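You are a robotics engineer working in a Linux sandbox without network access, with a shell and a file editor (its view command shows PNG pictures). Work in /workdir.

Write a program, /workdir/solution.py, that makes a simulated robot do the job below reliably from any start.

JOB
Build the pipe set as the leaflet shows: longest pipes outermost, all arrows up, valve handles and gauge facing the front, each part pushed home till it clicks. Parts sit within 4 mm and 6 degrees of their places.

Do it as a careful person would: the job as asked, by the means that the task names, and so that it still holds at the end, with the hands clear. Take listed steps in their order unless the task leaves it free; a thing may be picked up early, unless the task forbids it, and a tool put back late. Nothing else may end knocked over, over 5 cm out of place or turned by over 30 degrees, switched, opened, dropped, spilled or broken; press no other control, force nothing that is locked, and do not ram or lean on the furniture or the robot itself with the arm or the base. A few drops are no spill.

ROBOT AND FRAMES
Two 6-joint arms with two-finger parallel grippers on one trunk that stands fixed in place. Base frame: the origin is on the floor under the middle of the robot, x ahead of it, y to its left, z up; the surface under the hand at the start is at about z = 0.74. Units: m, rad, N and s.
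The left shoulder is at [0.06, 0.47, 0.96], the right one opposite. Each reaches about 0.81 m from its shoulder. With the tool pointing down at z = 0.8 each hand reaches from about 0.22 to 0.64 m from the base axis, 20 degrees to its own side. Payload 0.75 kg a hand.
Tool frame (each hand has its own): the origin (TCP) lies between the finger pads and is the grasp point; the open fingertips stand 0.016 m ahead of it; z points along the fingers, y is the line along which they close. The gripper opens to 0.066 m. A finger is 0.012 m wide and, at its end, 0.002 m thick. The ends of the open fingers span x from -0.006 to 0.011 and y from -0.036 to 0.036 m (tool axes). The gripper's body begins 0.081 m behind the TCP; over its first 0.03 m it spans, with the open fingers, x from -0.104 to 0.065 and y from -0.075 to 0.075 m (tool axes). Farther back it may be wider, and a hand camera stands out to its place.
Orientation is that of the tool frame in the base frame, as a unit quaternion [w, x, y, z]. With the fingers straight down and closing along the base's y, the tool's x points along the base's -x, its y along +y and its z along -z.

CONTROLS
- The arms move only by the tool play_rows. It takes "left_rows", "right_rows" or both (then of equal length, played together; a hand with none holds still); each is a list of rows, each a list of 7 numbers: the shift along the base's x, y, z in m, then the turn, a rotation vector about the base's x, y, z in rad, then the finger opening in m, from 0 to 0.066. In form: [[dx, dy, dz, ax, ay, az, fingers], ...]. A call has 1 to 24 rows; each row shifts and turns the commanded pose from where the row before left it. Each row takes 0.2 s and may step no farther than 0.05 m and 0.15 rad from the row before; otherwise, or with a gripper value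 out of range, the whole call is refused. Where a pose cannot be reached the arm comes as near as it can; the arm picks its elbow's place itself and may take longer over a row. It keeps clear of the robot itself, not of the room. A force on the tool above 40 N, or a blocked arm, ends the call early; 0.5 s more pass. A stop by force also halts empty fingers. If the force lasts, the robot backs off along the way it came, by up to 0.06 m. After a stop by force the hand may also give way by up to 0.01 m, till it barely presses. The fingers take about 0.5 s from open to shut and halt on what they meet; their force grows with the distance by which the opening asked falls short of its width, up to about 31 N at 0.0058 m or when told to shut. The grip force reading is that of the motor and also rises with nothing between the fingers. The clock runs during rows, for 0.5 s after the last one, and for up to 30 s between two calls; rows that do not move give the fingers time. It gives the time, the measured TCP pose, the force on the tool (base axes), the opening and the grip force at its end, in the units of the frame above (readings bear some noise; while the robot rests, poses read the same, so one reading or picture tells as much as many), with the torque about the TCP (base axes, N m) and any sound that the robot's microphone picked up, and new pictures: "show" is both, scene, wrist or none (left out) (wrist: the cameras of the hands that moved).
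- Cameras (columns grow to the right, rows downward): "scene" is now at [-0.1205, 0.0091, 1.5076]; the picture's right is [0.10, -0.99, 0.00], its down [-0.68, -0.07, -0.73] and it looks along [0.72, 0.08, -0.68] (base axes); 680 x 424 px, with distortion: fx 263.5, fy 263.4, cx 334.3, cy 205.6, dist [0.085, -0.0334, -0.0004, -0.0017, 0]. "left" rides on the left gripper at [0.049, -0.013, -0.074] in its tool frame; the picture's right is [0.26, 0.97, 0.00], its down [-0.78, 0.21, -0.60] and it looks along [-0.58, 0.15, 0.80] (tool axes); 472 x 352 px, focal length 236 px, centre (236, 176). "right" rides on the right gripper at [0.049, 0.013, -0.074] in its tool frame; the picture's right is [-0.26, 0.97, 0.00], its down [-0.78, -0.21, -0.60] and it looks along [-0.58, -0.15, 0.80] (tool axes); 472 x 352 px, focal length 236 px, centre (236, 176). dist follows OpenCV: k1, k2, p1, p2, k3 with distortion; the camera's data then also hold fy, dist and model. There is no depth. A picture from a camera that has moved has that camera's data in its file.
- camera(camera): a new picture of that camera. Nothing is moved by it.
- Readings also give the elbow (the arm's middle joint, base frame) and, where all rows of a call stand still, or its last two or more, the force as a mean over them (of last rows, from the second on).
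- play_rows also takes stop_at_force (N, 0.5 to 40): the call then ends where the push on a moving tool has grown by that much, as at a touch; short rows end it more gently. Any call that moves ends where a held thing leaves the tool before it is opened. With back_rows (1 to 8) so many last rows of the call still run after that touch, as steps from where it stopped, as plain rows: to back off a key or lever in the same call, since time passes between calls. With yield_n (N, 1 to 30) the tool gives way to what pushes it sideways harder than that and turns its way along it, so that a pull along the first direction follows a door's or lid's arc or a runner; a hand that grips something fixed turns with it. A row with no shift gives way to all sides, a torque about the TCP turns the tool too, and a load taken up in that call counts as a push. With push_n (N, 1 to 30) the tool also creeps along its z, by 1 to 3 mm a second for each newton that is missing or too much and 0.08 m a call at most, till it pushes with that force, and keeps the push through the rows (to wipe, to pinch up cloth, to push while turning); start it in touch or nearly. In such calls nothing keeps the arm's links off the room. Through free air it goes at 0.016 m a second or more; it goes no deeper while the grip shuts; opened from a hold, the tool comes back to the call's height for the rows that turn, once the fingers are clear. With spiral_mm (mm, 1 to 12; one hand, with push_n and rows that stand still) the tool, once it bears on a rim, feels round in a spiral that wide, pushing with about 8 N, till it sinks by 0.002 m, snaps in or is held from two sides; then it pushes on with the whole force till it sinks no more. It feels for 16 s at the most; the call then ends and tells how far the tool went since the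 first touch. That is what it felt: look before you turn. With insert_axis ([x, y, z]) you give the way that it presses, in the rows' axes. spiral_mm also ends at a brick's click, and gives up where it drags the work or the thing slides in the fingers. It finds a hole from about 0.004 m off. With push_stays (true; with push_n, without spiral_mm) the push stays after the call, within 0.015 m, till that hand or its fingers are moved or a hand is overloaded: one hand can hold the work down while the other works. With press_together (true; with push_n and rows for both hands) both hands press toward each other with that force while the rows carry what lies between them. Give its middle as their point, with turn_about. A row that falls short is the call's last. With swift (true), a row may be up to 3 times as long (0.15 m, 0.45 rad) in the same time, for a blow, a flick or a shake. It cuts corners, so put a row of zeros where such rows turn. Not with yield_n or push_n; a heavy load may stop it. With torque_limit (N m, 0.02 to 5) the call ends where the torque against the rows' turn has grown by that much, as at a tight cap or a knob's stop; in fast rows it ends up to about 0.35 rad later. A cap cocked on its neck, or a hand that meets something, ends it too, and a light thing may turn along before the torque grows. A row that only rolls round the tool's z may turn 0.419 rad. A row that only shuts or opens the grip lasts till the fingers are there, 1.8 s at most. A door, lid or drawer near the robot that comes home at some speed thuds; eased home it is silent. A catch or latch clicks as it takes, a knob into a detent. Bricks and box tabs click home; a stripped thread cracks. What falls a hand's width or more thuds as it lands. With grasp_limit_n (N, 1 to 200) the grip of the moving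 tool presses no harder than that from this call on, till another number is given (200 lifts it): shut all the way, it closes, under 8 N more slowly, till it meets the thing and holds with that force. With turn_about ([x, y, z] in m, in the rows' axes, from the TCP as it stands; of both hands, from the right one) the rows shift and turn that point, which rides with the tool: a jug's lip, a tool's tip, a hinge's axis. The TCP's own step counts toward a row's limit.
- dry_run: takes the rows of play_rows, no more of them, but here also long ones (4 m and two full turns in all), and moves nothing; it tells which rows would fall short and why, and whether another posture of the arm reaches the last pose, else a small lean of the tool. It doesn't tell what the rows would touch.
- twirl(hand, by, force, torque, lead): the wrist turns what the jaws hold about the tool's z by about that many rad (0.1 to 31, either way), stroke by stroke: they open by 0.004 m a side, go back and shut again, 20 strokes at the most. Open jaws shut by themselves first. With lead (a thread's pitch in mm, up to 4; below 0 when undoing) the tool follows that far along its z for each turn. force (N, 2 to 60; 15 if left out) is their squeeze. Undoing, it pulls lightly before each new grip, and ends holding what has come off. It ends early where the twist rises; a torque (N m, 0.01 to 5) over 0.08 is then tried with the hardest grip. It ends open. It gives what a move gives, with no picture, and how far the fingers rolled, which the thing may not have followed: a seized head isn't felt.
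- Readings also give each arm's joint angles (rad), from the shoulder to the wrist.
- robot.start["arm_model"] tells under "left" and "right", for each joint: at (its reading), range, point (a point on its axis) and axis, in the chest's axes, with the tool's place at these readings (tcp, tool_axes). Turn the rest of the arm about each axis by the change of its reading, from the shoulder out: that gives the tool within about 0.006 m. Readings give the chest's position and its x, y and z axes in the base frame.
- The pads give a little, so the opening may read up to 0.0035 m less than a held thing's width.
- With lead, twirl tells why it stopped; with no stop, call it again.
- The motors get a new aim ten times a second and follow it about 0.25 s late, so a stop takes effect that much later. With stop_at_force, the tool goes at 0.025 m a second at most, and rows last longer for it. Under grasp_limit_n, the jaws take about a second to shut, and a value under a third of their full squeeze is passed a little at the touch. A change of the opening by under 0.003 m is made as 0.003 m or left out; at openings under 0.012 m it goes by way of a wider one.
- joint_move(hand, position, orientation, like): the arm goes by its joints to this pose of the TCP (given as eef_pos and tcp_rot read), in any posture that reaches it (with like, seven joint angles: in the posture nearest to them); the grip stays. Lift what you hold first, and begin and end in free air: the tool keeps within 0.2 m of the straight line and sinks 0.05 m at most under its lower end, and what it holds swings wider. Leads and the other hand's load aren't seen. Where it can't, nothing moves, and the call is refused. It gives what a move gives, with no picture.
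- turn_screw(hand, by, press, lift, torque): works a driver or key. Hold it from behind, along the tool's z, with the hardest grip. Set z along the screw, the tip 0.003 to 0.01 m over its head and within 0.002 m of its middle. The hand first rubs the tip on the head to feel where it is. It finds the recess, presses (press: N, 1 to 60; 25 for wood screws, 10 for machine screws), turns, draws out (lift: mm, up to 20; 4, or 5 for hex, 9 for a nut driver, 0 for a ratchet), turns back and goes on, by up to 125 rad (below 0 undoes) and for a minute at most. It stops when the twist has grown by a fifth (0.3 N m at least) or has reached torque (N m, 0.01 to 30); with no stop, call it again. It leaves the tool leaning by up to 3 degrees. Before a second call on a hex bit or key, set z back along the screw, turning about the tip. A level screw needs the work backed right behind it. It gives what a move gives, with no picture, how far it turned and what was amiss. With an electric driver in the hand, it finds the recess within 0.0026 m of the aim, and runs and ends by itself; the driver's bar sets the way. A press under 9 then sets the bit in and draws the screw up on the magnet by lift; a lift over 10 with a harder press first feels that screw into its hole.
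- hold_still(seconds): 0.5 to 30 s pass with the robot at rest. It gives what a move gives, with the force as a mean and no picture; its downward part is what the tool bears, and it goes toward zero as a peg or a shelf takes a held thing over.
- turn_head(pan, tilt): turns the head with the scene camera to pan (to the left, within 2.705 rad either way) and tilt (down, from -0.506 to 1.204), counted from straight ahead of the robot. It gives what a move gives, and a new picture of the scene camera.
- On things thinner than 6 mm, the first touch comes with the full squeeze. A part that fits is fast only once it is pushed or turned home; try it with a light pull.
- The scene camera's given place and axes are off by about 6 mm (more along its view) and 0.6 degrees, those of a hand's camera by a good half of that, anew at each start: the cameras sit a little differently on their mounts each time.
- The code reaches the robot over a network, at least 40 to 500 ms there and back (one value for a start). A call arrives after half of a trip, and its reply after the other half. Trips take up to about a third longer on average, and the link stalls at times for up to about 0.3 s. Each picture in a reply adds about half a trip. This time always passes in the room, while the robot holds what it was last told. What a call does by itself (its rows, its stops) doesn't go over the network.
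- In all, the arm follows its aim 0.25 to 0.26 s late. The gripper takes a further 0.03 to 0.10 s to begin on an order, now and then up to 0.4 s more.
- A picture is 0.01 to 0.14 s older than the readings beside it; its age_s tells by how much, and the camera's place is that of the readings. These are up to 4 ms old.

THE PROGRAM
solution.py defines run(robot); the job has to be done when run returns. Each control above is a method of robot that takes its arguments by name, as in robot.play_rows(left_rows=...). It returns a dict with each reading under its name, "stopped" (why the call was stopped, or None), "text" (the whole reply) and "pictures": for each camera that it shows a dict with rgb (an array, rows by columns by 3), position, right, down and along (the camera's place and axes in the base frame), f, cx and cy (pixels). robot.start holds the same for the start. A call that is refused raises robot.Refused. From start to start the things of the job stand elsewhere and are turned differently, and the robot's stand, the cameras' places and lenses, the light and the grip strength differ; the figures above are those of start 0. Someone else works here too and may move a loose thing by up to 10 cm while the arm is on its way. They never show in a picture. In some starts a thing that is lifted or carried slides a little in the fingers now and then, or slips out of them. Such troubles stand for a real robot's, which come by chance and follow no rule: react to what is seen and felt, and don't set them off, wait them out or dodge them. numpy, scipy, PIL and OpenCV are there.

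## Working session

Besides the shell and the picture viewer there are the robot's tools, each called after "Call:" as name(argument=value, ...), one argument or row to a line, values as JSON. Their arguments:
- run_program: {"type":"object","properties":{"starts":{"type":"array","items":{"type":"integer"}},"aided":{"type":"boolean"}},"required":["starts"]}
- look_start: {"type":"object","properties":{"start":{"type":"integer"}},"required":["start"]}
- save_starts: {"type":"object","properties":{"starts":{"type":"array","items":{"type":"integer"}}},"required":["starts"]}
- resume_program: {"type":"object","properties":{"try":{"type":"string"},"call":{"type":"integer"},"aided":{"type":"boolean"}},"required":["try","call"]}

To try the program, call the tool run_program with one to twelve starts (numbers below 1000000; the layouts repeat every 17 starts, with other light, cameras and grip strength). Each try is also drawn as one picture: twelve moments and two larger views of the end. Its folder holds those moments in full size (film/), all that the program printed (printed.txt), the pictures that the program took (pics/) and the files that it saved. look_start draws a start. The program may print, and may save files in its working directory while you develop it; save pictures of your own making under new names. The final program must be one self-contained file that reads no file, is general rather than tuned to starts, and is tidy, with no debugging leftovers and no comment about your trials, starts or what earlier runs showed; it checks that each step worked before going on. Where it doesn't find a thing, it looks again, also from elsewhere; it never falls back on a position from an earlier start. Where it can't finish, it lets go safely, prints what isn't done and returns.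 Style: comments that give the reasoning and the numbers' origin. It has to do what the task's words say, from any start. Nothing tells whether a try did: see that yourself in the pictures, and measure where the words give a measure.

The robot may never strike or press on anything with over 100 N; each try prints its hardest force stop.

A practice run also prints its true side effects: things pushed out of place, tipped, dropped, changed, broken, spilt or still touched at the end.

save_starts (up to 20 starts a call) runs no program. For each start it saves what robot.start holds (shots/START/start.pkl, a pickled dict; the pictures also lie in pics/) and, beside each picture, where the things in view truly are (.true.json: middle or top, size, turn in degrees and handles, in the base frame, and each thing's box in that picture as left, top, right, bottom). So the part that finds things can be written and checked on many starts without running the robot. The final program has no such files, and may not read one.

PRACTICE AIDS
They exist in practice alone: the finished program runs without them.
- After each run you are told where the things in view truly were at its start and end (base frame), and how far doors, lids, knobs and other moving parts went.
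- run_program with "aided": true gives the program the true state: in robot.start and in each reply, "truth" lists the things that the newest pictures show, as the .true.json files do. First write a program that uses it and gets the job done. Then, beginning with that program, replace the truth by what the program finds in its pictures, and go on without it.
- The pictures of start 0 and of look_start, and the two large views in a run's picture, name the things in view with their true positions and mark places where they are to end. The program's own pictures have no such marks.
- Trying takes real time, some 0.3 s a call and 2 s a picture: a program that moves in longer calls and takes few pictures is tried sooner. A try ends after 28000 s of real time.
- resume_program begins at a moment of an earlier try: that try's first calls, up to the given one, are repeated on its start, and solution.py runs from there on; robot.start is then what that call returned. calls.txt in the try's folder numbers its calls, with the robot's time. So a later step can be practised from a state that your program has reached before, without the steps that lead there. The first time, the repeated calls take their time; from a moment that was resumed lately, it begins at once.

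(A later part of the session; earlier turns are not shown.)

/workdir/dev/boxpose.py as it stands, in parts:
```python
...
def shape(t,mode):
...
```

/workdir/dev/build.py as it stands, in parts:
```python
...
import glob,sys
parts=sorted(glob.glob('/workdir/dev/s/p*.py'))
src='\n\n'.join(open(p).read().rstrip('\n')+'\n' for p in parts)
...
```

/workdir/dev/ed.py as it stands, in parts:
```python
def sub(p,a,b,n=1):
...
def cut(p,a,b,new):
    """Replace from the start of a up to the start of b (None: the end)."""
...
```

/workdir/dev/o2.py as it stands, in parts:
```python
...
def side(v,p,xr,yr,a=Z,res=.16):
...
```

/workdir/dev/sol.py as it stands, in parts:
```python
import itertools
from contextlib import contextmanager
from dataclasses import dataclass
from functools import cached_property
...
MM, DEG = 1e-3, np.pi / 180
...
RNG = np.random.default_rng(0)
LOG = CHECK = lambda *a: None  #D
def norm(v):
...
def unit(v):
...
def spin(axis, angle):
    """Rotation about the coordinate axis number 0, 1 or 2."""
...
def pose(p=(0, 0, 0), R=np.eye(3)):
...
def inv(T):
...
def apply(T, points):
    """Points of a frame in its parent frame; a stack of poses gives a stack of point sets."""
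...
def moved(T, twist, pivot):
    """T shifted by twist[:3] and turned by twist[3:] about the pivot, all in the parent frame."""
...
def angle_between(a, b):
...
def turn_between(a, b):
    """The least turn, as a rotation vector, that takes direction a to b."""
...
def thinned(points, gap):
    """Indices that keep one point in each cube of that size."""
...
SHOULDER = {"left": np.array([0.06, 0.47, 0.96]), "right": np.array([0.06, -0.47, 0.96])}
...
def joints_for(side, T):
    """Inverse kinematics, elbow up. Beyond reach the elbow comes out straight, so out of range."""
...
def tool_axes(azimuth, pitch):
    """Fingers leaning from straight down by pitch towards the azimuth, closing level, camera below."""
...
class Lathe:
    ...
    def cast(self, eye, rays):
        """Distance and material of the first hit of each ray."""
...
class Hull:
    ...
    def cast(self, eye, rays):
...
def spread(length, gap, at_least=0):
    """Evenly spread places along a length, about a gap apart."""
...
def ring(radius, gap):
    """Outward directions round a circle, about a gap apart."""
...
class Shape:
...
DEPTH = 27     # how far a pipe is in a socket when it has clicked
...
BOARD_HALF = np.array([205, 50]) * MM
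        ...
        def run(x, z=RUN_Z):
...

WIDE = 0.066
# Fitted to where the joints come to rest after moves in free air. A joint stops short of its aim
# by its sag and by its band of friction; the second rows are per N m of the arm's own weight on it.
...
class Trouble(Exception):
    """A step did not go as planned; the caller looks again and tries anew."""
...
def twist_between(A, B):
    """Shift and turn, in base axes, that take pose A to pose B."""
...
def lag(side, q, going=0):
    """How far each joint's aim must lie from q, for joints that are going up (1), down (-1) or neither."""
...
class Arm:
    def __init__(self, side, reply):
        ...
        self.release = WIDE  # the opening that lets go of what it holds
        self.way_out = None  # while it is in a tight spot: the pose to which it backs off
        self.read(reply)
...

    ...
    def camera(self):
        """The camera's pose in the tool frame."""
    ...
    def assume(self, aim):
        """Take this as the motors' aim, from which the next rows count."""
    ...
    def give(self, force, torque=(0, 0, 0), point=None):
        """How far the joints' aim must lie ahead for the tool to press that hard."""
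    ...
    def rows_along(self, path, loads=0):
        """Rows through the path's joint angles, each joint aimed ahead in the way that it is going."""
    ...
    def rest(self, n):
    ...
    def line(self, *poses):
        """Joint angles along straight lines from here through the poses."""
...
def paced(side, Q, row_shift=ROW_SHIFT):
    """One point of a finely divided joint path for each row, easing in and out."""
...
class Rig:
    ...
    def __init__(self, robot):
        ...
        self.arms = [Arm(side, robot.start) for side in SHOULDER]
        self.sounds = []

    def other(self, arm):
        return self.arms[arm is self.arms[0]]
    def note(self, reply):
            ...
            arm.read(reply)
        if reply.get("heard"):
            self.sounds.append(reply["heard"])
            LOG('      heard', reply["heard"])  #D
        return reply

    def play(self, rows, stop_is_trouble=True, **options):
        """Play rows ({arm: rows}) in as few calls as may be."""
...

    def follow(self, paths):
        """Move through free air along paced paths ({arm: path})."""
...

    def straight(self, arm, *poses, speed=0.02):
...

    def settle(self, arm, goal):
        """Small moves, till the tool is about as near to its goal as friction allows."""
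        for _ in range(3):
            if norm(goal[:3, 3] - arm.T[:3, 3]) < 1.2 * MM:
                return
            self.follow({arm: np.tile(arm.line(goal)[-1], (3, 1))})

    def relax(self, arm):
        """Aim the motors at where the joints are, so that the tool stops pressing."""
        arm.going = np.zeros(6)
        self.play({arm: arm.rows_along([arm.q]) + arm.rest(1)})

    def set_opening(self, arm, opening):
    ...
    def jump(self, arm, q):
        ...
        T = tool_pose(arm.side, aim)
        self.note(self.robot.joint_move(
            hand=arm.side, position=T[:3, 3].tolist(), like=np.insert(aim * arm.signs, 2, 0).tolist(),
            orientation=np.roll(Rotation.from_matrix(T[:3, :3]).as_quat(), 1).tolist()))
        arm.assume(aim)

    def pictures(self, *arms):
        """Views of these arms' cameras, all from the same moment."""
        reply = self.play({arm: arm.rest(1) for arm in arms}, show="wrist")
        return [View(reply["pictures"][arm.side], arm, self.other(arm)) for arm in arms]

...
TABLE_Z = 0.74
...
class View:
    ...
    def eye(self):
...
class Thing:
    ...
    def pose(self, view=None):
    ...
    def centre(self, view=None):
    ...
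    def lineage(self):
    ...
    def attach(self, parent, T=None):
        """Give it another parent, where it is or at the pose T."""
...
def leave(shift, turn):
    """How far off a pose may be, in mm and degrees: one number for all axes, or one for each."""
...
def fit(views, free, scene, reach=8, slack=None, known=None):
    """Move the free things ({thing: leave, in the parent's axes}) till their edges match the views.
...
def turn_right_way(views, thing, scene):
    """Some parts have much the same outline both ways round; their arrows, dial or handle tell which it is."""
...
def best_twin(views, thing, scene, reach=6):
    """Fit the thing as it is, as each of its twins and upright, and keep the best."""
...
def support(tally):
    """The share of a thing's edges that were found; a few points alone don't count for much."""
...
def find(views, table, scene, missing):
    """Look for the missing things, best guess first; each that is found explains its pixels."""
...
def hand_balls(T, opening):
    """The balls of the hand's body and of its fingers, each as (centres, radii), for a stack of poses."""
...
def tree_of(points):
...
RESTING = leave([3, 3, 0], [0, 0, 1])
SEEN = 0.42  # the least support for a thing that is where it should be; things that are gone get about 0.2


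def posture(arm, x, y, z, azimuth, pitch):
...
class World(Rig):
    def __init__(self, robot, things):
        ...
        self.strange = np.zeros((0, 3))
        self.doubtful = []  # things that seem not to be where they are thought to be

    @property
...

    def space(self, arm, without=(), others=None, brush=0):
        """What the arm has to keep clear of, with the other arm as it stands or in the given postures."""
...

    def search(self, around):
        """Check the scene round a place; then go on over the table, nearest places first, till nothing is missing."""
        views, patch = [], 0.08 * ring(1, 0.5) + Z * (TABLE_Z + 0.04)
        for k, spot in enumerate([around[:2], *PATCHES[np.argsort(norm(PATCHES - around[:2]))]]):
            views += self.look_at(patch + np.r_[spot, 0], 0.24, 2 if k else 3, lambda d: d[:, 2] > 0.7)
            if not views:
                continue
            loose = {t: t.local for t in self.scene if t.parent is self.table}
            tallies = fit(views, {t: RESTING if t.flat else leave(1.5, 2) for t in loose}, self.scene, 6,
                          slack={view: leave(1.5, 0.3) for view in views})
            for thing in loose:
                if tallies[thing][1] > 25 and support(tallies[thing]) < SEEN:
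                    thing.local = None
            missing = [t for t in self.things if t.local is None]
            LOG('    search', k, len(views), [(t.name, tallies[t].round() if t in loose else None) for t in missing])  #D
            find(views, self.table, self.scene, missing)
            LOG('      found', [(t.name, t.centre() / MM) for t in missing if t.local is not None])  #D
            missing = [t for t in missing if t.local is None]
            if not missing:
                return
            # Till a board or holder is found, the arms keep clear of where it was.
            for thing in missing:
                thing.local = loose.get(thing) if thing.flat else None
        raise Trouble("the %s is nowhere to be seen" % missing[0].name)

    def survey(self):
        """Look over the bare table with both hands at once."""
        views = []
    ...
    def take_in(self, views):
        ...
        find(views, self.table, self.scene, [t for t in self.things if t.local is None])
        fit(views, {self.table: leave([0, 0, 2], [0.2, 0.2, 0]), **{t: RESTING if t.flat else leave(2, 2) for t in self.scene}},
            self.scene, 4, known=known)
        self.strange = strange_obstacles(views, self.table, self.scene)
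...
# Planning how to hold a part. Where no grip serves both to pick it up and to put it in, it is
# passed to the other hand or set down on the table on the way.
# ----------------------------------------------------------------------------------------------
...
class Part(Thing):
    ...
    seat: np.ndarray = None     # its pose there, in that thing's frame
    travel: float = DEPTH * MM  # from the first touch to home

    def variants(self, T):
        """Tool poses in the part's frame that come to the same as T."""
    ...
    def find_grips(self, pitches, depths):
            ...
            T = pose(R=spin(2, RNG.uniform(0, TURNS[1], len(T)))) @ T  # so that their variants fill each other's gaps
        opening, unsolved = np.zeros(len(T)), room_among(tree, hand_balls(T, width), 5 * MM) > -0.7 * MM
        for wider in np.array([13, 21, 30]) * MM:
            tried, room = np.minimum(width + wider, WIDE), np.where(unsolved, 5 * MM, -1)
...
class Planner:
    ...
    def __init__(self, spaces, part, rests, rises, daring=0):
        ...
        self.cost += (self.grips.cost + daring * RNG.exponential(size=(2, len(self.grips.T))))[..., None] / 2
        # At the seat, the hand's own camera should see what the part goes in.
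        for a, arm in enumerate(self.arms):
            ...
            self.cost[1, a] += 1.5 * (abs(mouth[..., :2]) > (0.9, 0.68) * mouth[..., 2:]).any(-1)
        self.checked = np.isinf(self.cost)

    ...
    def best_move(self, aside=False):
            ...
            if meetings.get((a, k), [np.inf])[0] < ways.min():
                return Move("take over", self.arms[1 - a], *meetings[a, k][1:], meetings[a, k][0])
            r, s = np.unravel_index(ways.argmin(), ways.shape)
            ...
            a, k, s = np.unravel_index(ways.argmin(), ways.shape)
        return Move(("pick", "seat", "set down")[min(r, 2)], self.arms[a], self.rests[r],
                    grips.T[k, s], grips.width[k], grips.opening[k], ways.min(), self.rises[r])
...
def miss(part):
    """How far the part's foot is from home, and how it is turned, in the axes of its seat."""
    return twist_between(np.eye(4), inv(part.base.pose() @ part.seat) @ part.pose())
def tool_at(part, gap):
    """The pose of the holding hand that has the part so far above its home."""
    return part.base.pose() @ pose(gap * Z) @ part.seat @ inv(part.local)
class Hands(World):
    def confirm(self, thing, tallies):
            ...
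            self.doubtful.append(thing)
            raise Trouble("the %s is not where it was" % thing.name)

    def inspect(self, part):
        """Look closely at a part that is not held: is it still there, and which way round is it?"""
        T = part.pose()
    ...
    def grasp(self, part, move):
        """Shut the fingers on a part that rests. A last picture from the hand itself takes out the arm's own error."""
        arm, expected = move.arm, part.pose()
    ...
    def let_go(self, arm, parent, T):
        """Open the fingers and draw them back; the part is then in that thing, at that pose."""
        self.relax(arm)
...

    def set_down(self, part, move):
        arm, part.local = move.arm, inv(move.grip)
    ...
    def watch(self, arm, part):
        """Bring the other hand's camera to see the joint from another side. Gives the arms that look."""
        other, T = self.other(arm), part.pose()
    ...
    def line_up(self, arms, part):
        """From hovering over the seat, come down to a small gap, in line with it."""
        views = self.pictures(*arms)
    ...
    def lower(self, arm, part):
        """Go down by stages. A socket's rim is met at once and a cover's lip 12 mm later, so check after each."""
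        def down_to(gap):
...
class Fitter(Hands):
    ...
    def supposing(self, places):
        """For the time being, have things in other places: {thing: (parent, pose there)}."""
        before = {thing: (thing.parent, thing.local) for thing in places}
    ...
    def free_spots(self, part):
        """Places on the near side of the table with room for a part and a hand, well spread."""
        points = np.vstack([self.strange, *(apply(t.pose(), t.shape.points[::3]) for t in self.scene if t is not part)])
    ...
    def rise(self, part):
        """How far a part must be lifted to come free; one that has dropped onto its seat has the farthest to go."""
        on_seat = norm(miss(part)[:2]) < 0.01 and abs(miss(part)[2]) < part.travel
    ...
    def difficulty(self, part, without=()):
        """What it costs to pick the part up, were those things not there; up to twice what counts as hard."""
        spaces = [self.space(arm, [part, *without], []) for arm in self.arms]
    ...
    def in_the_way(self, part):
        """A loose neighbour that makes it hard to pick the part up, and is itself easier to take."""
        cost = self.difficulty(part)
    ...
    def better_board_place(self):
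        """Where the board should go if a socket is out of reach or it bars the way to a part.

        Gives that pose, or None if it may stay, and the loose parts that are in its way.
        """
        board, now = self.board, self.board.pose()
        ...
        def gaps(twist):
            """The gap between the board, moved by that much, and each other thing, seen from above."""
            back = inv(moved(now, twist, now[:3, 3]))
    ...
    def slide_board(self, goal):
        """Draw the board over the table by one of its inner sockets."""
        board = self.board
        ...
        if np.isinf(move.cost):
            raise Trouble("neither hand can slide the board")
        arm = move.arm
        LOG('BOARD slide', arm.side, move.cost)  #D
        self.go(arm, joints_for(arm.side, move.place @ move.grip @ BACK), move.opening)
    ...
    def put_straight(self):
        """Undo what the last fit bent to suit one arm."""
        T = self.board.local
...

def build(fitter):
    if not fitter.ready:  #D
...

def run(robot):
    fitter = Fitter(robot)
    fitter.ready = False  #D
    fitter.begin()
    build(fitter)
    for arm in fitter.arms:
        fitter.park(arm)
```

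View /workdir/v/a.png

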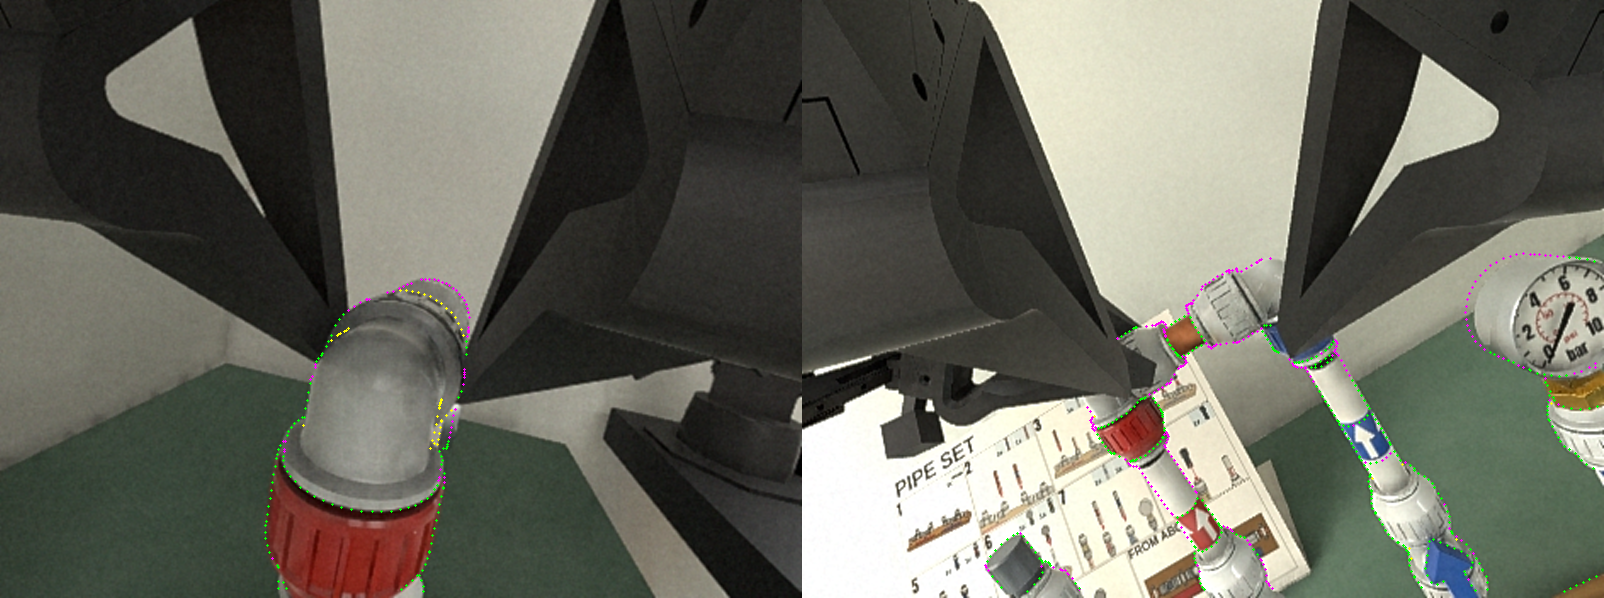

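```bash
cd /workdir/dev && cp -r s /workdir/dev/s_018 && cat > /tmp/e1.py <<'E'
import sys;sys.path.insert(0,'/workdir/dev')
from ed import sub,cut
sub('s/p1_maths.py','''import itertools
from contextlib import contextmanager
''','''"""Builds the push-fit pipe set of the leaflet with two soft arms and their hand cameras.

1. Both hands look over the table. The pictures calibrate the arms and show where everything is.
2. If the board bars the way to a part, or its sockets are out of reach, it is drawn aside.
3. Each part, in the leaflet's order, is looked at closely, picked up, passed to the other hand or
   set down where its grip has to change, lined up under both cameras and pushed till it clicks.
4. After any trouble the hands back off, the place is looked at again and the step is planned anew.
"""
import itertools
from contextlib import contextmanager, suppress
''')
# arms
sub('s/p3_arms.py','''WIDE = 0.066
''','''WIDE, EMPTY = 0.066, 0.005  # finger openings; no part is thinner than 13 mm
''')
sub('s/p3_arms.py','''        self.sounds = []

''','''        self.clicked = False

''')
sub('s/p3_arms.py','''        if reply.get("heard"):
            self.sounds.append(reply["heard"])
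            LOG('      heard', reply["heard"])  #D
        return reply
''','''        self.clicked |= any(sound in str(reply.get("heard")) for sound in ("snap", "click"))
        LOG('      heard', reply["heard"]) if reply.get("heard") else 0  #D
        return reply
''')
cut('s/p3_arms.py','    def play(self, rows','    def follow(self','''    def play(self, rows, **options):
        """Play rows ({arm: rows}) in as few calls as may be."""
        n = max(map(len, rows.values()))
        for part in np.array_split(np.arange(n), -(-n // 24)):
            sent = {arm.side + "_rows": (r + arm.rest(n - len(r)))[part[0]:part[-1] + 1] for arm, r in rows.items()}
            try:
                reply = self.note(self.robot.play_rows(**sent, **options))
                problem = reply["stopped"] or "short" in reply["text"] and "a row fell short"
            except self.robot.Refused as refusal:
                problem = str(refusal)
            problem = problem or any(arm.held and arm.width < EMPTY for arm in self.arms) and "the part has slipped out"
            if problem:
                # The motors' aim is not where the rows would have left it; their torques tell where it is.
                for arm in rows:
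                    arm.assume(arm.reading + lag(arm.side, arm.q) - arm.give(arm.force, arm.torque))
                raise Trouble(problem)
        return reply

''')
cut('s/p3_arms.py','    def settle(self','    def relax(self','''    def settle(self, arm, goal):
        """Small moves, till the tool is about as near to its goal as friction allows, or rests on something."""
        for _ in range(3):
            if arm.force[2] > 10:  # in free air, friction makes it read up to 7 N
                return self.relax(arm)
            if norm(goal[:3, 3] - arm.T[:3, 3]) < 1.2 * MM:
                return
            self.follow({arm: np.tile(arm.line(goal)[-1], (3, 1))})

''')
cut('s/p3_arms.py','        self.note(self.robot.joint_move(','    def pictures(self','''        try:
            self.note(self.robot.joint_move(
                hand=arm.side, position=T[:3, 3].tolist(), like=np.insert(aim * arm.signs, 2, 0).tolist(),
                orientation=np.roll(Rotation.from_matrix(T[:3, :3]).as_quat(), 1).tolist()))
            arm.assume(aim)
        except self.robot.Refused:
            self.follow({arm: paced(arm.side, np.linspace(arm.q, q, 20))})

''')
# world
sub('s/p8_world.py','''SEEN = 0.42  # the least support for a thing that is where it should be; things that are gone get about 0.2

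''','''

def gone(tally, share=0.3):
    """Whether too few of a thing's edges were found. Even white before a white wall shows 0.4 of them."""
    found, due = tally
    return due > 40 and found < share * due

''')
sub('s/p8_world.py','''        self.doubtful = []  # things that seem not to be where they are thought to be
''','''        self.focus = np.array([0.42, 0, TABLE_Z])  # where the work goes on, and so where to look after a trouble
''')
sub('s/p8_world.py','''    def space(self, arm, without''','''    def freedom(self, thing, shift, turn):
        """How far a fit may move a loose thing. One that stands on the bare table cannot lean, and is set straight."""
        if thing.flat:
            return RESTING
        T = thing.local
        held_up = any((abs(apply(inv(t.local), T[:3, 3])) < t.shape.points.max(0))[:2].all() for t in self.scene if t.flat)
        if held_up or abs(T[2, 2]) < 0.93 or apply(T, thing.shape.points)[:, 2].min() > 8 * MM:
            return leave(shift, turn)
        T = moved(T, np.r_[0, 0, 0, turn_between(T[:3, 2], np.sign(T[2, 2]) * Z)], apply(T, thing.middle))
        thing.local = pose(-Z * apply(T, thing.shape.points)[:, 2].min()) @ T
        return leave([shift, shift, 0.6], [0.2, 0.2, turn])

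    def space(self, arm, without''')
cut('s/p8_world.py','    def search(self','    def survey(self','''    def search(self, around):
        """Check the scene round a place; then go on over the table, nearest places first, till nothing is missing."""
        views, patch = [], 0.08 * ring(1, 0.5) + Z * (TABLE_Z + 0.04)
        for k, spot in enumerate([around[:2], *PATCHES[np.argsort(norm(PATCHES - around[:2]))]]):
            views += self.look_at(patch + np.r_[spot, 0], 0.24, 2 if k else 3, lambda d: d[:, 2] > 0.7)
            if not views:
                continue
            loose = [t for t in self.scene if t.parent is self.table]
            tallies = fit(views, {t: self.freedom(t, 1.5, 2) for t in loose}, self.scene, 6,
                          slack={view: leave(1.5, 0.3) for view in views})
            # What has slid along its own length still shows many of its edges, so all that fits poorly is sought anew.
            doubtful = {t: t.local for t in loose if gone(tallies[t], 0.5)}
            for thing in doubtful:
                thing.local = None
            sought = [t for t in self.things if t.local is None]
            LOG('    search', k, len(views), [(t.name, tallies[t].round() if t in loose else None) for t in sought])  #D
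            find(views, self.table, self.scene, sought)
            LOG('      found', [(t.name, t.centre() / MM) for t in sought if t.local is not None])  #D
            missing = [t for t in sought if t.local is None and (t not in doubtful or gone(tallies[t]))]
            for thing, local in doubtful.items():
                if thing.local is None and (thing.flat or thing not in missing):
                    thing.local = local  # till a board or holder is found, the arms keep clear of where it was
            if not missing:
                return
        raise Trouble("the %s is nowhere to be seen" % missing[0].name)

''')
sub('s/p8_world.py','''        fit(views, {self.table: leave([0, 0, 2], [0.2, 0.2, 0]), **{t: RESTING if t.flat else leave(2, 2) for t in self.scene}},
            self.scene, 4, known=known)''','''        fit(views, {self.table: leave([0, 0, 2], [0.2, 0.2, 0]), **{t: self.freedom(t, 2, 2) for t in self.scene}},
            self.scene, 4, known=known)''')
# grips
sub('s/p9_grips.py','''        opening, unsolved = np.zeros(len(T)), room_among(tree, hand_balls(T, width), 5 * MM) > -0.7 * MM
''','''        # The fingers must be clear all the way as they shut, of a valve's handle for one.
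        unsolved = np.all([room_among(tree, hand_balls(T, width + 2 * gap), 5 * MM) > min(gap, 3 * MM) - 0.7 * MM
                           for gap in np.array([0, 2, 4, 6.5, 9]) * MM], 0)
        opening = np.zeros(len(T))
''')
cut('s/p9_grips.py',"        # At the seat, the hand's own camera","        self.checked = np.isinf",'''        # At the seat, the hand's own camera should see what the part goes in, a little below one side of its foot.
        foot = part.shape.points[part.shape.points[:, 2] < MM]
        mouths = foot[[foot[:, 0].argmin(), foot[:, 0].argmax()]] - 0.025 * Z
        for a, arm in enumerate(self.arms):
            cameras, blind = (self.grips.T @ arm.camera()).reshape(-1, 4, 4), True
            for mouth in mouths:
                hidden = cast(mouth, unit(cameras[:, :3, 3] - mouth), [(part.shape.solids, np.eye(4))])[2] >= 0
                spot = apply(inv(cameras), mouth)
                blind &= hidden | (abs(spot[:, :2]) > (0.9, 0.68) * spot[:, 2:]).any(1)
            self.cost[1, a] += 1.5 * blind.reshape(self.grips.T.shape[:2])
''')
E
python3 /tmp/e1.py && cat > s/pa_work.py <<'E'
# ----------------------------------------------------------------------------------------------
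# Picking up, setting down and pushing home.
# ----------------------------------------------------------------------------------------------

BACK = pose(-STAND_OFF * Z)
IN_HAND = leave([2.5, 1, 2.5], [3, 5, 3])  # the pads centre a part, but it may slide and swing between them
BETWEEN_ARMS = leave(3, 1.5)               # how far the two arms differ on where a thing is
NEAR = 4 * MM                              # the last gap between a part and what it goes in
# A fitting clicks at 15 to 24 N, and the joints' friction takes up some of each push.
PUSHES, HARDEST_PUSH = range(13, 42, 4), 31


def foot(part):
    return part.pose()[:3, 3]


def miss(part):
    """How far the part's foot is from home, and how it is turned, in the axes of its seat."""
    return twist_between(np.eye(4), inv(part.base.pose() @ part.seat) @ part.pose())


def tool_at(part, gap):
    """The pose of the holding hand that has the part so far above its home."""
    return part.base.pose() @ pose(gap * Z) @ part.seat @ inv(part.local)


def confirm(thing, tallies):
    """Make sure that a fit has found enough of the edges of a thing and of what sits in it."""
    tally = sum(tally for t, tally in tallies.items() if thing in t.lineage())
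    LOG('      support', thing.name, tally.round(), tally[0] / (tally[1] + 1))  #D
    if gone(tally):
        raise Trouble("the %s is not where it was" % thing.name)


class Hands(World):
    def refit(self, views, part, freedom):
        """Fit a part from where it is thought to be and from around there, and keep the best."""
        tried, before = [], part.local
        offsets = 2.4 * np.diag(freedom)[freedom >= leave(2, 4)]
        for offset in (np.zeros(6), *offsets, *-offsets):
            part.local = moved(before, offset, np.zeros(3))
            tallies = fit(views, {part: freedom}, self.scene, 10, slack=dict.fromkeys(views, 0))
            found, due = tallies[part]
            tried.append((found - 0.35 * due + 4 * (not offset.any()), part.local, tallies))
        _, part.local, tallies = max(tried, key=lambda t: t[0])
        LOG('    refit', (apply(part.local, part.middle) - apply(before, part.middle)) / MM, twist_between(before, part.local)[3:] / DEG, np.round([t[0] for t in tried]), tallies[part].round())  #D
        return tallies

    def inspect(self, part):
        """Look closely at a part that is not held: is it still there, and which way round is it?"""
        T = part.pose()
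        # From the side, so that its outline tells most, and with the handle or dial in view.
        views = self.look_at(apply(T, part.shape.points[::len(part.shape.points) // 40]), 0.09 + part.shape.radius, 2,
                             lambda d: np.exp(-2 * (d @ T[:3, 2]) ** 2) * (1.3 - part.front * d @ T[:3, 1]) * (d[:, 2] > 0.25))
        if views:
            best_twin(views, part, self.scene, 8)
            confirm(part, fit(views, {part: self.freedom(part, 2, 3)}, self.scene, 4))
            if angle_between(T[:3, :3].ravel(), part.pose()[:3, :3].ravel()) > 0.3:
                part.clues = None
            turn_right_way(views, part, self.scene)
            LOG('    inspect', len(views), (part.centre() - apply(T, part.middle)) / MM, twist_between(T, part.pose())[3:] / DEG)  #D

    def grasp(self, part, move, freedom):
        """Shut the fingers on a part that rests. A last picture from the hand itself takes out the arm's own error."""
        arm = move.arm
        confirm(part, self.refit(self.pictures(arm), part, freedom))
        goal = part.pose() @ move.grip
        arm.way_out, arm.release = goal @ BACK, move.opening
        self.straight(arm, goal @ pose(-0.03 * Z))
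        self.straight(arm, goal, speed=0.01)
        self.settle(arm, goal)
        LOG('      at', twist_between(arm.T, goal) / leave(1, 1), arm.force)  #D
        self.set_opening(arm, 0)
        LOG('      width', arm.width / MM, move.width / MM, arm.squeeze)  #D
        if abs(arm.width + 2 * MM - move.width) > 4 * MM:  # the pads give by about 2 mm
            raise Trouble("the fingers missed the " + part.name)
        arm.held, arm.fumbles, part.parent, part.local = part, 0, arm, inv(move.grip)

    def let_go(self, arm, parent, T):
        """Open the fingers and draw them back; the part is then in that thing, at that pose."""
        arm.held.attach(parent, T)
        arm.held, arm.way_out = None, arm.T @ BACK
        self.relax(arm)
        self.set_opening(arm, arm.release)
        self.back_off(arm)

    def back_off(self, arm):
        goal, arm.way_out = arm.way_out, None
        self.straight(arm, goal, speed=0.015)

    def look_in_hand(self, arm):
        self.refit(self.pictures(arm), arm.held, IN_HAND)

    def pick(self, part, move):
        arm = move.arm
        self.go(arm, joints_for(arm.side, move.place @ move.grip @ BACK), move.opening)
        self.grasp(part, move, self.freedom(part, 2, 1))
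        arm.way_out = pose(move.rise * Z) @ arm.T
        self.back_off(arm)
        self.look_in_hand(arm)

    def take_over(self, part, move):
        arm, giver = move.arm, self.other(move.arm)
        self.go(giver, joints_for(giver.side, move.place @ inv(part.local)))
        self.look_in_hand(giver)
        self.go(arm, joints_for(arm.side, part.pose() @ move.grip @ BACK), move.opening, park=False)
        self.look_in_hand(giver)
        local = part.local
        part.attach(self.table)  # for the taker it is a thing that rests in the air
        try:
            self.grasp(part, move, BETWEEN_ARMS)
        except Trouble:
            part.parent, part.local = giver, local
            raise
        arm.way_out = None
        self.let_go(giver, arm, part.pose())
        self.look_in_hand(arm)

    def set_down(self, part, move):
        arm, part.local = move.arm, inv(move.grip)
        self.go(arm, joints_for(arm.side, pose(LIFT * Z) @ move.place @ move.grip))
        self.look_in_hand(arm)
        goal = move.place @ inv(part.local)
        arm.way_out = arm.T
        self.straight(arm, pose(0.01 * Z) @ goal)
        self.straight(arm, pose(-4 * MM * Z) @ goal, speed=0.004)  # the soft joints make a touch of that
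        LOG('    set down', twist_between(arm.T, goal) / leave(1, 1), arm.force)  #D
        self.let_go(arm, self.table, move.place)

    def watch(self, arm, part):
        """Bring the other hand's camera to see the joint from another side. Gives the arms that look."""
        other, T = self.other(arm), part.pose()
        points = apply(T, np.vstack([part.shape.points[::len(part.shape.points) // 12],
                                     *(8 * MM * ring(1, 1) + z * Z for z in (0, -HOVER, -HOVER - 0.015))]))
        own = unit((apply(arm.T, arm.camera()[:3, 3]) - foot(part)) * [1, 1, 0])
        descent = joints_for(arm.side, pose(-np.linspace(0, part.travel + HOVER, 3)[:, None] * Z) @ arm.T)

        def liking(d):
            across = 1.05 - (unit(d * [1, 1, 0]) @ own) ** 2
            return across * np.exp(-((d[:, 2] - 0.3) / 0.45) ** 2) * (1.6 - part.front * d @ T[:3, 1])

        q, seen = self.viewpoint(other, points, 0.13, liking, descent)
        LOG('    watch', seen)  #D
        if seen < 0.3:
            return [arm]
        self.go(other, q, park=False)
        return [arm, other]

    def measure(self, views, part, freedom, board_shift):
        """Fit the part and what it goes in. The first camera is taken as right, so its arm's error drops out."""
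        board = part.base.lineage()[-2]
        free = {part: freedom, part.base: leave(0.4, 0.5), board: leave([1, 1, 0.7], [0.1, 0.1, 0.25]) * board_shift}
        before = {t: t.local for t in free}  #D
        tallies = fit(views, free, self.scene, 10, slack=dict(zip(views, (0, leave(2.5, 0.4)))))
        LOG('    measure', *[(np.r_[apply(t.local, t.middle) - apply(b, t.middle), twist_between(b, t.local)[3:]] / leave(1, 1), round(support(tallies[t]), 2)) for t, b in before.items()])  #D
        confirm(board, tallies)
        return tallies

    def line_up(self, arms, part):
        """From hovering over the seat, come down to a small gap, in line with it."""
        views = self.pictures(*arms)
        self.refit(views[:1], part, IN_HAND)
        self.measure(views, part, IN_HAND, 3)
        confirm(part, self.refit(views, part, IN_HAND))
        turn_right_way(views, part, self.scene)
        LOG('    miss', miss(part) / leave(1, 1))  #D
        if norm(miss(part)[3:]) > 25 * DEG:
            raise Trouble("the %s is held another way than planned" % part.name)
        for _ in range(4):
            # Coming down to the gap leaves the joints' friction as it will be on the way in.
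            self.straight(arms[0], tool_at(part, part.travel + 0.012), tool_at(part, part.travel + NEAR), speed=0.005)
            self.measure(self.pictures(*arms), part, IN_HAND, 1.5)
            LOG('    miss', miss(part) / leave(1, 1))  #D
            if norm(miss(part)[:2]) < 1.1 * MM and norm(miss(part)[3:]) < 1.5 * DEG:
                break

    def lower(self, arm, part):
        """Go down by stages. A socket's rim is met at once and a cover's lip 12 mm later, so check after each."""
        def down_to(gap):
            self.play({arm: arm.rows_along(paced(arm.side, arm.line(tool_at(part, gap)), 0.005))})
            LOG('    down', round(gap / MM), miss(part) / leave(1, 1), arm.force)  #D
            return miss(part)[2]

        for aim, needed in part.travel - np.array([(9, 4), (22, 16)]) * MM:
            if down_to(aim) > needed:
                # Widening circles with a light touch let it slip in.
                circles = spin(2, np.arange(24) * 50 * DEG)[..., 0] * np.linspace(1, 4, 24)[:, None] - 4 * Z
                self.play({arm: arm.rows_along(joints_for(arm.side, pose(circles * MM) @ tool_at(part, miss(part)[2])))})
                LOG('    wiggled', miss(part) / leave(1, 1), arm.force)  #D
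                if down_to(aim) > needed:
                    raise Trouble("the %s caught on the rim" % part.name)
        down_to(0)

    def push(self, arm, part):
        """Push straight down, harder each time, till the click. Well beyond home it is the pads that slide."""
        home = joints_for(arm.side, tool_at(part, 0))
        for force in PUSHES:
            if self.clicked or norm(arm.force) > HARDEST_PUSH or miss(part)[2] < -7 * MM:
                break
            self.play({arm: arm.rows_along([home] * 3, arm.give(-force * Z, point=foot(part)))})
            LOG('    push', force, miss(part) / leave(1, 1), arm.force)  #D
        if not self.clicked:
            raise Trouble("the %s did not click" % part.name)

    def seat(self, part, move):
        arm, part.local = move.arm, inv(move.grip)
        self.go(arm, joints_for(arm.side, tool_at(part, part.travel + HOVER)))
        arms = self.watch(arm, part)
        arm.way_out = arm.T
        self.line_up(arms, part)
        self.clicked = False
        try:
            self.lower(arm, part)
            self.push(arm, part)
        except Trouble:
            if not self.clicked:  # once it has clicked it is fast, and pulling at it would lift the board
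                raise
        self.let_go(arm, part.base, part.base.pose() @ part.seat)
        self.measure(self.pictures(*arms), part, leave([1, 1, 3], [2, 2, 4]), 3)
        part.off = miss(part)
        LOG('    check', miss(part) / leave(1, 1))  #D

    def recover(self):
        """Find out what the hands still hold, and get them out of tight spots."""
        for arm in self.arms:
            if arm.held and arm.width < EMPTY:
                part, arm.held, self.focus = arm.held, None, arm.held.centre()
                part.parent, part.local = self.table, None
        for arm in self.arms:
            if not arm.held and arm.opening == 0:
                self.set_opening(arm, max(arm.release, arm.width + 0.012))
            if arm.way_out is not None:
                self.back_off(arm)


# ----------------------------------------------------------------------------------------------
# Deciding what to do next.
# ----------------------------------------------------------------------------------------------

HARD = 2.8           # a pick that costs more has little room for the hand, or is at the end of the arm's reach
SOCKET_REACH = 0.68  # farther from a shoulder, the hand must be too level to hold a cover taken from the table
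SLIDE = leave([200, 200, 0], [0, 0, 25])


class Fitter(Hands):
    def __init__(self, robot):
        self.board, holders, self.parts = pipe_set()
        super().__init__(robot, [self.board, *holders, *self.parts])
        self.unsure = False  # whether the scene has to be looked at again before going on
        self.cleared = []    # the pairs of a part and a neighbour that has been moved for its sake

    @property
    def loose(self):
        return [part for part in self.parts if part.parent is self.table and part.local is not None]

    @contextmanager
    def supposing(self, places):
        """For the time being, have things in other places: {thing: (parent, pose there)}."""
        before = {thing: (thing.parent, thing.local) for thing in places}
        try:
            for thing, place in places.items():
                thing.parent, thing.local = place
            yield
        finally:
            for thing, place in before.items():
                thing.parent, thing.local = place

    def free_spots(self, part):
        """Places on the near side of the table with room for a part and a hand, well spread."""
        points = np.vstack([self.strange, *(apply(t.pose(), t.shape.points[::3]) for t in self.scene if t is not part)])
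        grid = np.mgrid[0.27:0.48:0.02, -0.45:0.45:0.02].reshape(2, -1).T
        gap = tree_of(points[:, :2]).query(grid)[0] - norm(part.shape.points[:, :2]).max()
        worth, spots = np.where(gap > 0.02, np.minimum(gap, 0.07) - 0.08 * abs(grid[:, 1]) + 1, 0), []
        while worth.any() and len(spots) < 10:
            spots.append(np.r_[grid[worth.argmax()], 0])
            worth[norm(grid - spots[-1][:2]) < 0.08] = 0
        return spots

    def rise(self, part):
        """How far a part must be lifted to come free; one that has dropped onto its seat has the farthest to go."""
        on_seat = norm(miss(part)[:2]) < 0.01 and abs(miss(part)[2]) < part.travel
        return max(LIFT, on_seat * (part.travel + HOVER - miss(part)[2]))

    def next_move(self, part, aside, daring=0):
        # Straight to its seat if that is easy; else by way of standing it up; else by way of laying it down, too.
        turns = spin(2, TURNS[::3])
        stages = [([], 0), (turns if part.front else turns[:1], 0), (turns @ spin(0, np.resize([-1, 1], 8) * np.pi / 2), 0)]
        if part.parent in self.arms:  # whatever the grip, fingers that point down can let go just over the table
            stages.append((tool_axes(TURNS[::3], 0) @ part.local[:3, :3], 0.012))
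        for brush in np.array([0, 2, 4, 6]) * MM:
            spaces = [self.space(arm, [part], [], brush) for arm in self.arms]
            rests = [part.pose(), part.base.pose() @ part.seat]
            for ways, gap in stages[aside:]:
                for spot, R in itertools.product(self.free_spots(part) if len(ways) else [], ways):
                    rests.append(self.table.local @ pose(spot + Z * (gap - (part.shape.points @ R[2]).min()), R))
                rises = np.r_[self.rise(part), part.travel + HOVER, [LIFT] * (len(rests) - 2)]
                planner = Planner(spaces, part, np.array(rests), rises, daring)
                if not planner.holder and np.isinf(planner.picking_cost()):
                    break
                move = planner.best_move(aside or gap > 0 and brush > 5 * MM)
                if move.cost < (np.inf if len(ways) else SET_DOWN_COST + 3):
                    LOG('    brush', brush / MM) if brush else 0  #D
                    return move
        raise Trouble("neither hand can take the %s to its place" % part.name)

    def difficulty(self, part, without=(), margin=0):
        """What it costs to pick the part up, were those things not there; up to twice what counts as hard."""
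        spaces = [self.space(arm, [part, *without], [], -margin) for arm in self.arms]
        return min(Planner(spaces, part, np.array([part.pose()] * 2), np.array([LIFT] * 2)).picking_cost(), 2 * HARD)

    def in_the_way(self, part):
        """A loose neighbour that makes it hard to pick the part up, and is itself easier to take."""
        cost = self.difficulty(part)
        for other in sorted(self.loose, key=lambda p: norm(p.centre() - part.centre()))[1:4] if cost > HARD else ():
            if (part, other) not in self.cleared and max(self.difficulty(part, [other]), self.difficulty(other)) < cost - 1:
                self.cleared.append((part, other))
                return other

    def better_board_place(self):
        """Where the board should go if a socket is out of reach or it bars the way to a part.

        Gives that pose, or None if it may stay, and the loose parts that are in its way.
        """
        board, now = self.board, self.board.pose()
        barred = [part for part in self.loose if self.difficulty(part, self.loose) > 1.8 * HARD
                  and self.difficulty(part, [*self.loose, board]) < 1.8 * HARD]
        twists = np.vstack([np.zeros(6), RNG.uniform(-1, 1, (4000, 6)) * RNG.uniform(0, 1, (4000, 1)) * SLIDE])
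        places = moved(now, twists, now[:3, 3])
        sockets = apply(places, [part.seat[:3, 3] for part in self.parts if part.base is board])
        reach = np.min([norm((sockets - shoulder)[..., :2]) for shoulder in SHOULDER.values()], 0).max(1)
        if not barred and reach[0] < SOCKET_REACH + 0.01:
            return None, []
        others = {t: apply(t.pose(), t.shape.points) for t in self.scene if board not in t.lineage()} | {None: self.strange}
        outlines = [p[thinned(p * [1, 1, 0], 8 * MM)] for p in others.values()]

        def gaps(twist):
            """The gap between the board, moved by that much, and each other thing, seen from above."""
            back = inv(moved(now, twist, now[:3, 3]))
            return np.array([(abs(apply(back, p)[:, :2]) - BOARD_HALF).max(1).min(initial=1) for p in outlines])

        least, tried = np.minimum(gaps(twists[0]) - MM, 8 * MM), []
        costs = 100 * np.maximum(reach - SOCKET_REACH, 0) + norm(twists * [8, 8, 0, 0, 0, 2])
        for k in np.argsort(costs + bool(barred) * RNG.uniform(0, 3, len(costs)) * (costs > costs[0])):
            sweep = np.array([gaps(share * twists[k]) for share in (0.25, 0.5, 0.75, 1)])
            struck = (sweep < least).any(0)
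            in_way = list(itertools.compress(others, struck))
            if set(in_way) <= set(self.loose) - set(barred):
                with self.supposing({board: (None, places[k])}):
                    picks = sum(self.difficulty(part, self.loose, 6 * MM) for part in barred)  # it won't land exactly
                tried.append((costs[k] + picks + np.exp(-sweep[-1, ~struck] / 0.015).sum() + len(in_way), k, in_way))
            if len(tried) > 80:
                break
        _, k, in_way = min(tried)
        LOG('  board', [p.name for p in barred], reach[0], np.array([t[0] for t in sorted(tried)[:4]]), twists[k] / leave(1, 1), reach[k], [p.name for p in in_way])  #D
        return places[k] if k else None, in_way

    def slide_board(self, goal):
        """Draw the board over the table by one of its inner sockets."""
        board, self.focus = self.board, self.board.centre()
        spaces = [self.space(arm, [board], []) for arm in self.arms]
        move = Planner(spaces, board, np.array([board.pose(), goal, goal]), np.zeros(3)).best_move(aside=True)
        if np.isinf(move.cost):
            raise Trouble("neither hand can slide the board")
        arm = move.arm
        LOG('BOARD slide', arm.side, move.cost)  #D
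        self.go(arm, joints_for(arm.side, move.place @ move.grip @ BACK), move.opening)
        self.grasp(board, move, RESTING)
        try:
            self.straight(arm, goal @ move.grip, speed=0.008)
            LOG('    slid', twist_between(arm.T, goal @ move.grip) / leave(1, 1), arm.force)  #D
        finally:
            self.let_go(arm, self.table, board.pose())
        self.unsure, self.focus = True, board.centre()

    def put_straight(self):
        """Undo what the last fit bent to suit one arm."""
        T = self.board.local
        self.board.local = pose(T[:3, 3] * [1, 1, 0], spin(2, np.arctan2(T[1, 0], T[0, 0])))
        for done in (part for part in self.parts if part.parent is part.base):
            done.local = done.seat

    def persist(self, step, *details):
        """Repeat a step till it tells that it is done. It is given the number of troubles that it has had."""
        troubles = 0
        for _ in range(30):
            try:
                if self.board.local is not None:
                    self.put_straight()
                CHECK(self)  #D
                if self.unsure and self.scene:
                    self.recover()
                    self.search(self.focus)
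                self.unsure = False
                if step(troubles, *details):
                    return
            except Trouble as trouble:
                LOG('TROUBLE', trouble)  #D
                self.unsure, troubles = True, troubles + 1
                for arm in self.arms:
                    arm.fumbles += 1
                if troubles > 7:
                    raise
                print("Looking again: %s." % trouble)
        raise Trouble("the work goes round in circles")

    def begin(self, troubles):
        """Survey the table; what is not found then is searched for."""
        if not self.scene:
            self.take_in(self.survey())
        self.unsure = len(self.scene) < len(self.things)
        return not self.unsure

    def place_board(self, troubles):
        """One step of bringing the board to where it leaves room and is within reach."""
        goal, in_way = self.better_board_place()
        if goal is None or troubles > 2:
            return True
        for part in in_way:
            self.persist(self.advance, part, True)
        if not in_way:
            self.slide_board(goal)
        return False

    def sort_out(self):
        """Before anything is built, see to it that each part can be taken when its turn comes."""
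        # Of two covers of one colour, the one nearer to the outer pipe goes there.
        for inner, outer in itertools.combinations(self.parts, 2):
            if inner.shape is outer.shape:
                with self.supposing({outer.base: (self.board, outer.base.seat)}):
                    if norm(inner.centre() - outer.base.centre()) < norm(outer.centre() - outer.base.centre()):
                        inner.local, outer.local = outer.local, inner.local
        for k, part in enumerate(self.parts):
            with self.supposing({done: (done.base, done.seat) for done in self.parts[:k]}):
                later = self.difficulty(part, self.loose)
            if later > HARD and self.difficulty(part, self.loose) < later - 0.5:
                self.persist(self.advance, part, True)

    def advance(self, troubles, part, aside=False):
        """One move of a part towards its seat, or aside to a free spot. Tells whether it has got there."""
        if part.parent is part.base:
            return True
        if part.parent is self.table:
            self.focus = part.centre()
            self.inspect(part)
            neighbour = not aside and self.in_the_way(part)
            if neighbour:
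                self.persist(self.advance, neighbour, True)
                return False
        # A grip that has failed twice is given up: the part is set down and taken anew.
        move = self.next_move(part, aside or part.parent in self.arms and part.parent.fumbles == 2, 0.4 * troubles)
        T = move.place @ move.grip  #D
        LOG(part.name.upper(), 'ASIDE' * aside, move.kind, move.arm.side, move.cost, 'pitch', round(np.degrees(np.arctan2(-T[2, 0], -T[2, 2]))), 'at', apply(move.grip, [.003, 0, .004]) / MM, 'q', joints_for(move.arm.side, T))  #D
        self.focus = move.place[:3, 3]
        getattr(self, move.kind)(part, move)
        return aside and move.kind == "set_down"

    def build(self):
        if not any(part.parent is part.base for part in self.parts):  #D
            pass  #D
        self.persist(self.begin)
        self.persist(self.place_board)
        self.sort_out()
        for part in self.parts:
            self.persist(self.advance, part)

    def withdraw(self):
        """Put down what is still held, and take both hands away from the work."""
        for _ in range(5):
            with suppress(Trouble):
                self.recover()
                for arm in self.arms:
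                    if arm.held:
                        self.set_down(arm.held, self.next_move(arm.held, aside=True))
                    self.park(arm)
                return
E
cat > /tmp/e2.py <<'E'
import sys;sys.path.insert(0,'/workdir/dev')
from ed import sub,cut
sub('s/pa_work.py','''        if not any(part.parent is part.base for part in self.parts):  #D
            pass  #D
''','')
sub('s/p3_arms.py','''        self.way_out = None  # while''','''        self.fumbles = 0     # the troubles since it last took hold of something
        self.way_out = None  # while''')
sub('s/p9_grips.py','"take over", self.arms','"take_over", self.arms')
sub('s/p9_grips.py','"seat", "set down")','"seat", "set_down")')
sub('s/p9_grips.py','''    travel: float = DEPTH * MM  # from the first touch to home
''','''    travel: float = DEPTH * MM  # from the first touch to home
    off: np.ndarray = None      # how far from home it was seen after it had clicked and been let go
''')
cut('s/pb_job.py','def build(fitter)',None,'''def run(robot):
    fitter = Fitter(robot)
    try:
        fitter.build()
    except Trouble as trouble:
        print("Stopped: %s." % trouble)
    finally:
        fitter.withdraw()
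    for part in fitter.parts:
        if part.parent is not part.base:
            print("Not done: the %s is not fitted." % part.name)
        elif part.off is not None and (norm(part.off[:3]) > 4 * MM or norm(part.off[3:]) > 6 * DEG):
            print("In doubt: the %s clicked, but looks %.0f mm and %.0f degrees off."
                  % (part.name, norm(part.off[:3]) / MM, norm(part.off[3:]) / DEG))
    print("%d of %d parts have clicked home." % (sum(p.parent is p.base for p in fitter.parts), len(fitter.parts)))
''')
E
python3 /tmp/e2.py && python3 build.py && python3 -m pyflakes sol.py 2>&1 | head; cat t15.py | head -30; cat ds.py | head -30
```

```text
2368 lines
python3.13: No module named pyflakes
from t8 import *
def loadw(k,S=None):
    S=S or make();w,V=world(k,S);P,w.table.local,w.strange,E=pickle.load(open(f'/workdir/dev/cache/found{k}.pkl','rb'))
    for a,e in zip(w.arms,E): a.errors=e
    for v in V: v.place()
    for s,p in zip(S,P):
        if p is not None: s.attach(w.table,p)
    return w,V,S
def zoom(v,t,scene,n=300,r=None):
    d=norm(v.eye-t.centre(v));r=(r or max(t.shape.radius*1.3,.022))/d*v.f;k=n/2/r;u0=v.project(t.centre(v))
    M=np.array([[-k,0,n/2+k*u0[0]],[0,-k,n/2+k*u0[1]]]);im=cv2.warpAffine(v.rgb,M,(n,n),flags=cv2.INTER_CUBIC)
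    for x in outline(v,[t],scene,1.5)[1]@M[:,:2].T+M[:,2]: cv2.circle(im,tuple(np.round(x).astype(int)),1,(255,0,255),-1)
    return im
if __name__=='__main__':
  ims=[]
  for k,c in ((14,[.267,.384,.749]),(10,[.582,.33,.747]),(7,[.57,.414,.749])):
    w,V,S=loadw(k);t=S[17];ev=Evidence(V,w.table,w.scene);ks=ev.best_views(np.array(c))
    _,T,_=ev.guesses(t,(WHITE,GREY),[(np.array(c),ks)])[0];t.attach(w.table,T);near=[V[j] for j in ks]
    best_twin(near,t,w.scene);print([round(support(fit([v],{t:leave(.01,.01)},w.scene,4)[t]),2) for v in near],support(fit(V,{t:leave(2,2)},w.scene,4)[t]),support(fit(near,{t:leave(2,2)},w.scene,4)[t]))
    ims+=[zoom(v,t,w.scene) for v in near[:6]]
  sheet(ims,'/workdir/v/a.png',6,1)
"""Development: load a log into Views."""
import sys; sys.path.insert(0,'/workdir/dev')
import pickle, numpy as np, cv2
import sol
from sol import *
from sheet import sheet
np.set_printoptions(precision=3,suppress=True,linewidth=200)
class Fake:
    class Refused(Exception): pass
    def __init__(s,start): s.start=start
def load(run):
    L=pickle.load(open(f'/workdir/runs/{run}/log.pkl','rb'))
    rig=Rig(Fake(L[0][2]));V=[];truth={}
    for n,k,r in L:
        if 'left_eef_pos' in r: rig.note(r)
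        for c,p in (r.get('pictures') or {}).items():
            if c!='scene' and n!='start':
                a=rig.arms[c=='right'];v=View(p,a,rig.other(a));v.truth=r.get('truth');V.append(v)
    return rig,V,L
RUNS={k:('013' if k<2 else '014' if k<10 else '015')+f'_start{k}' for k in range(17)}
def showerr(rig):
    for a in rig.arms: print('  ',a.side[0],'dq',np.degrees(a.errors[:6]),'mount',a.errors[6:9]*1000,np.degrees(a.errors[9:]))
def sifted(k):
    rig,V,L=load(RUNS[k]);E,H=pickle.load(open(f'/workdir/dev/cache/sift{k}.pkl','rb'))
    for a,e in zip(rig.arms,E): a.errors=e
    for v in V: v.place()
    return rig,V,H
def truths(V):
    tr={}
    for v in V:
```

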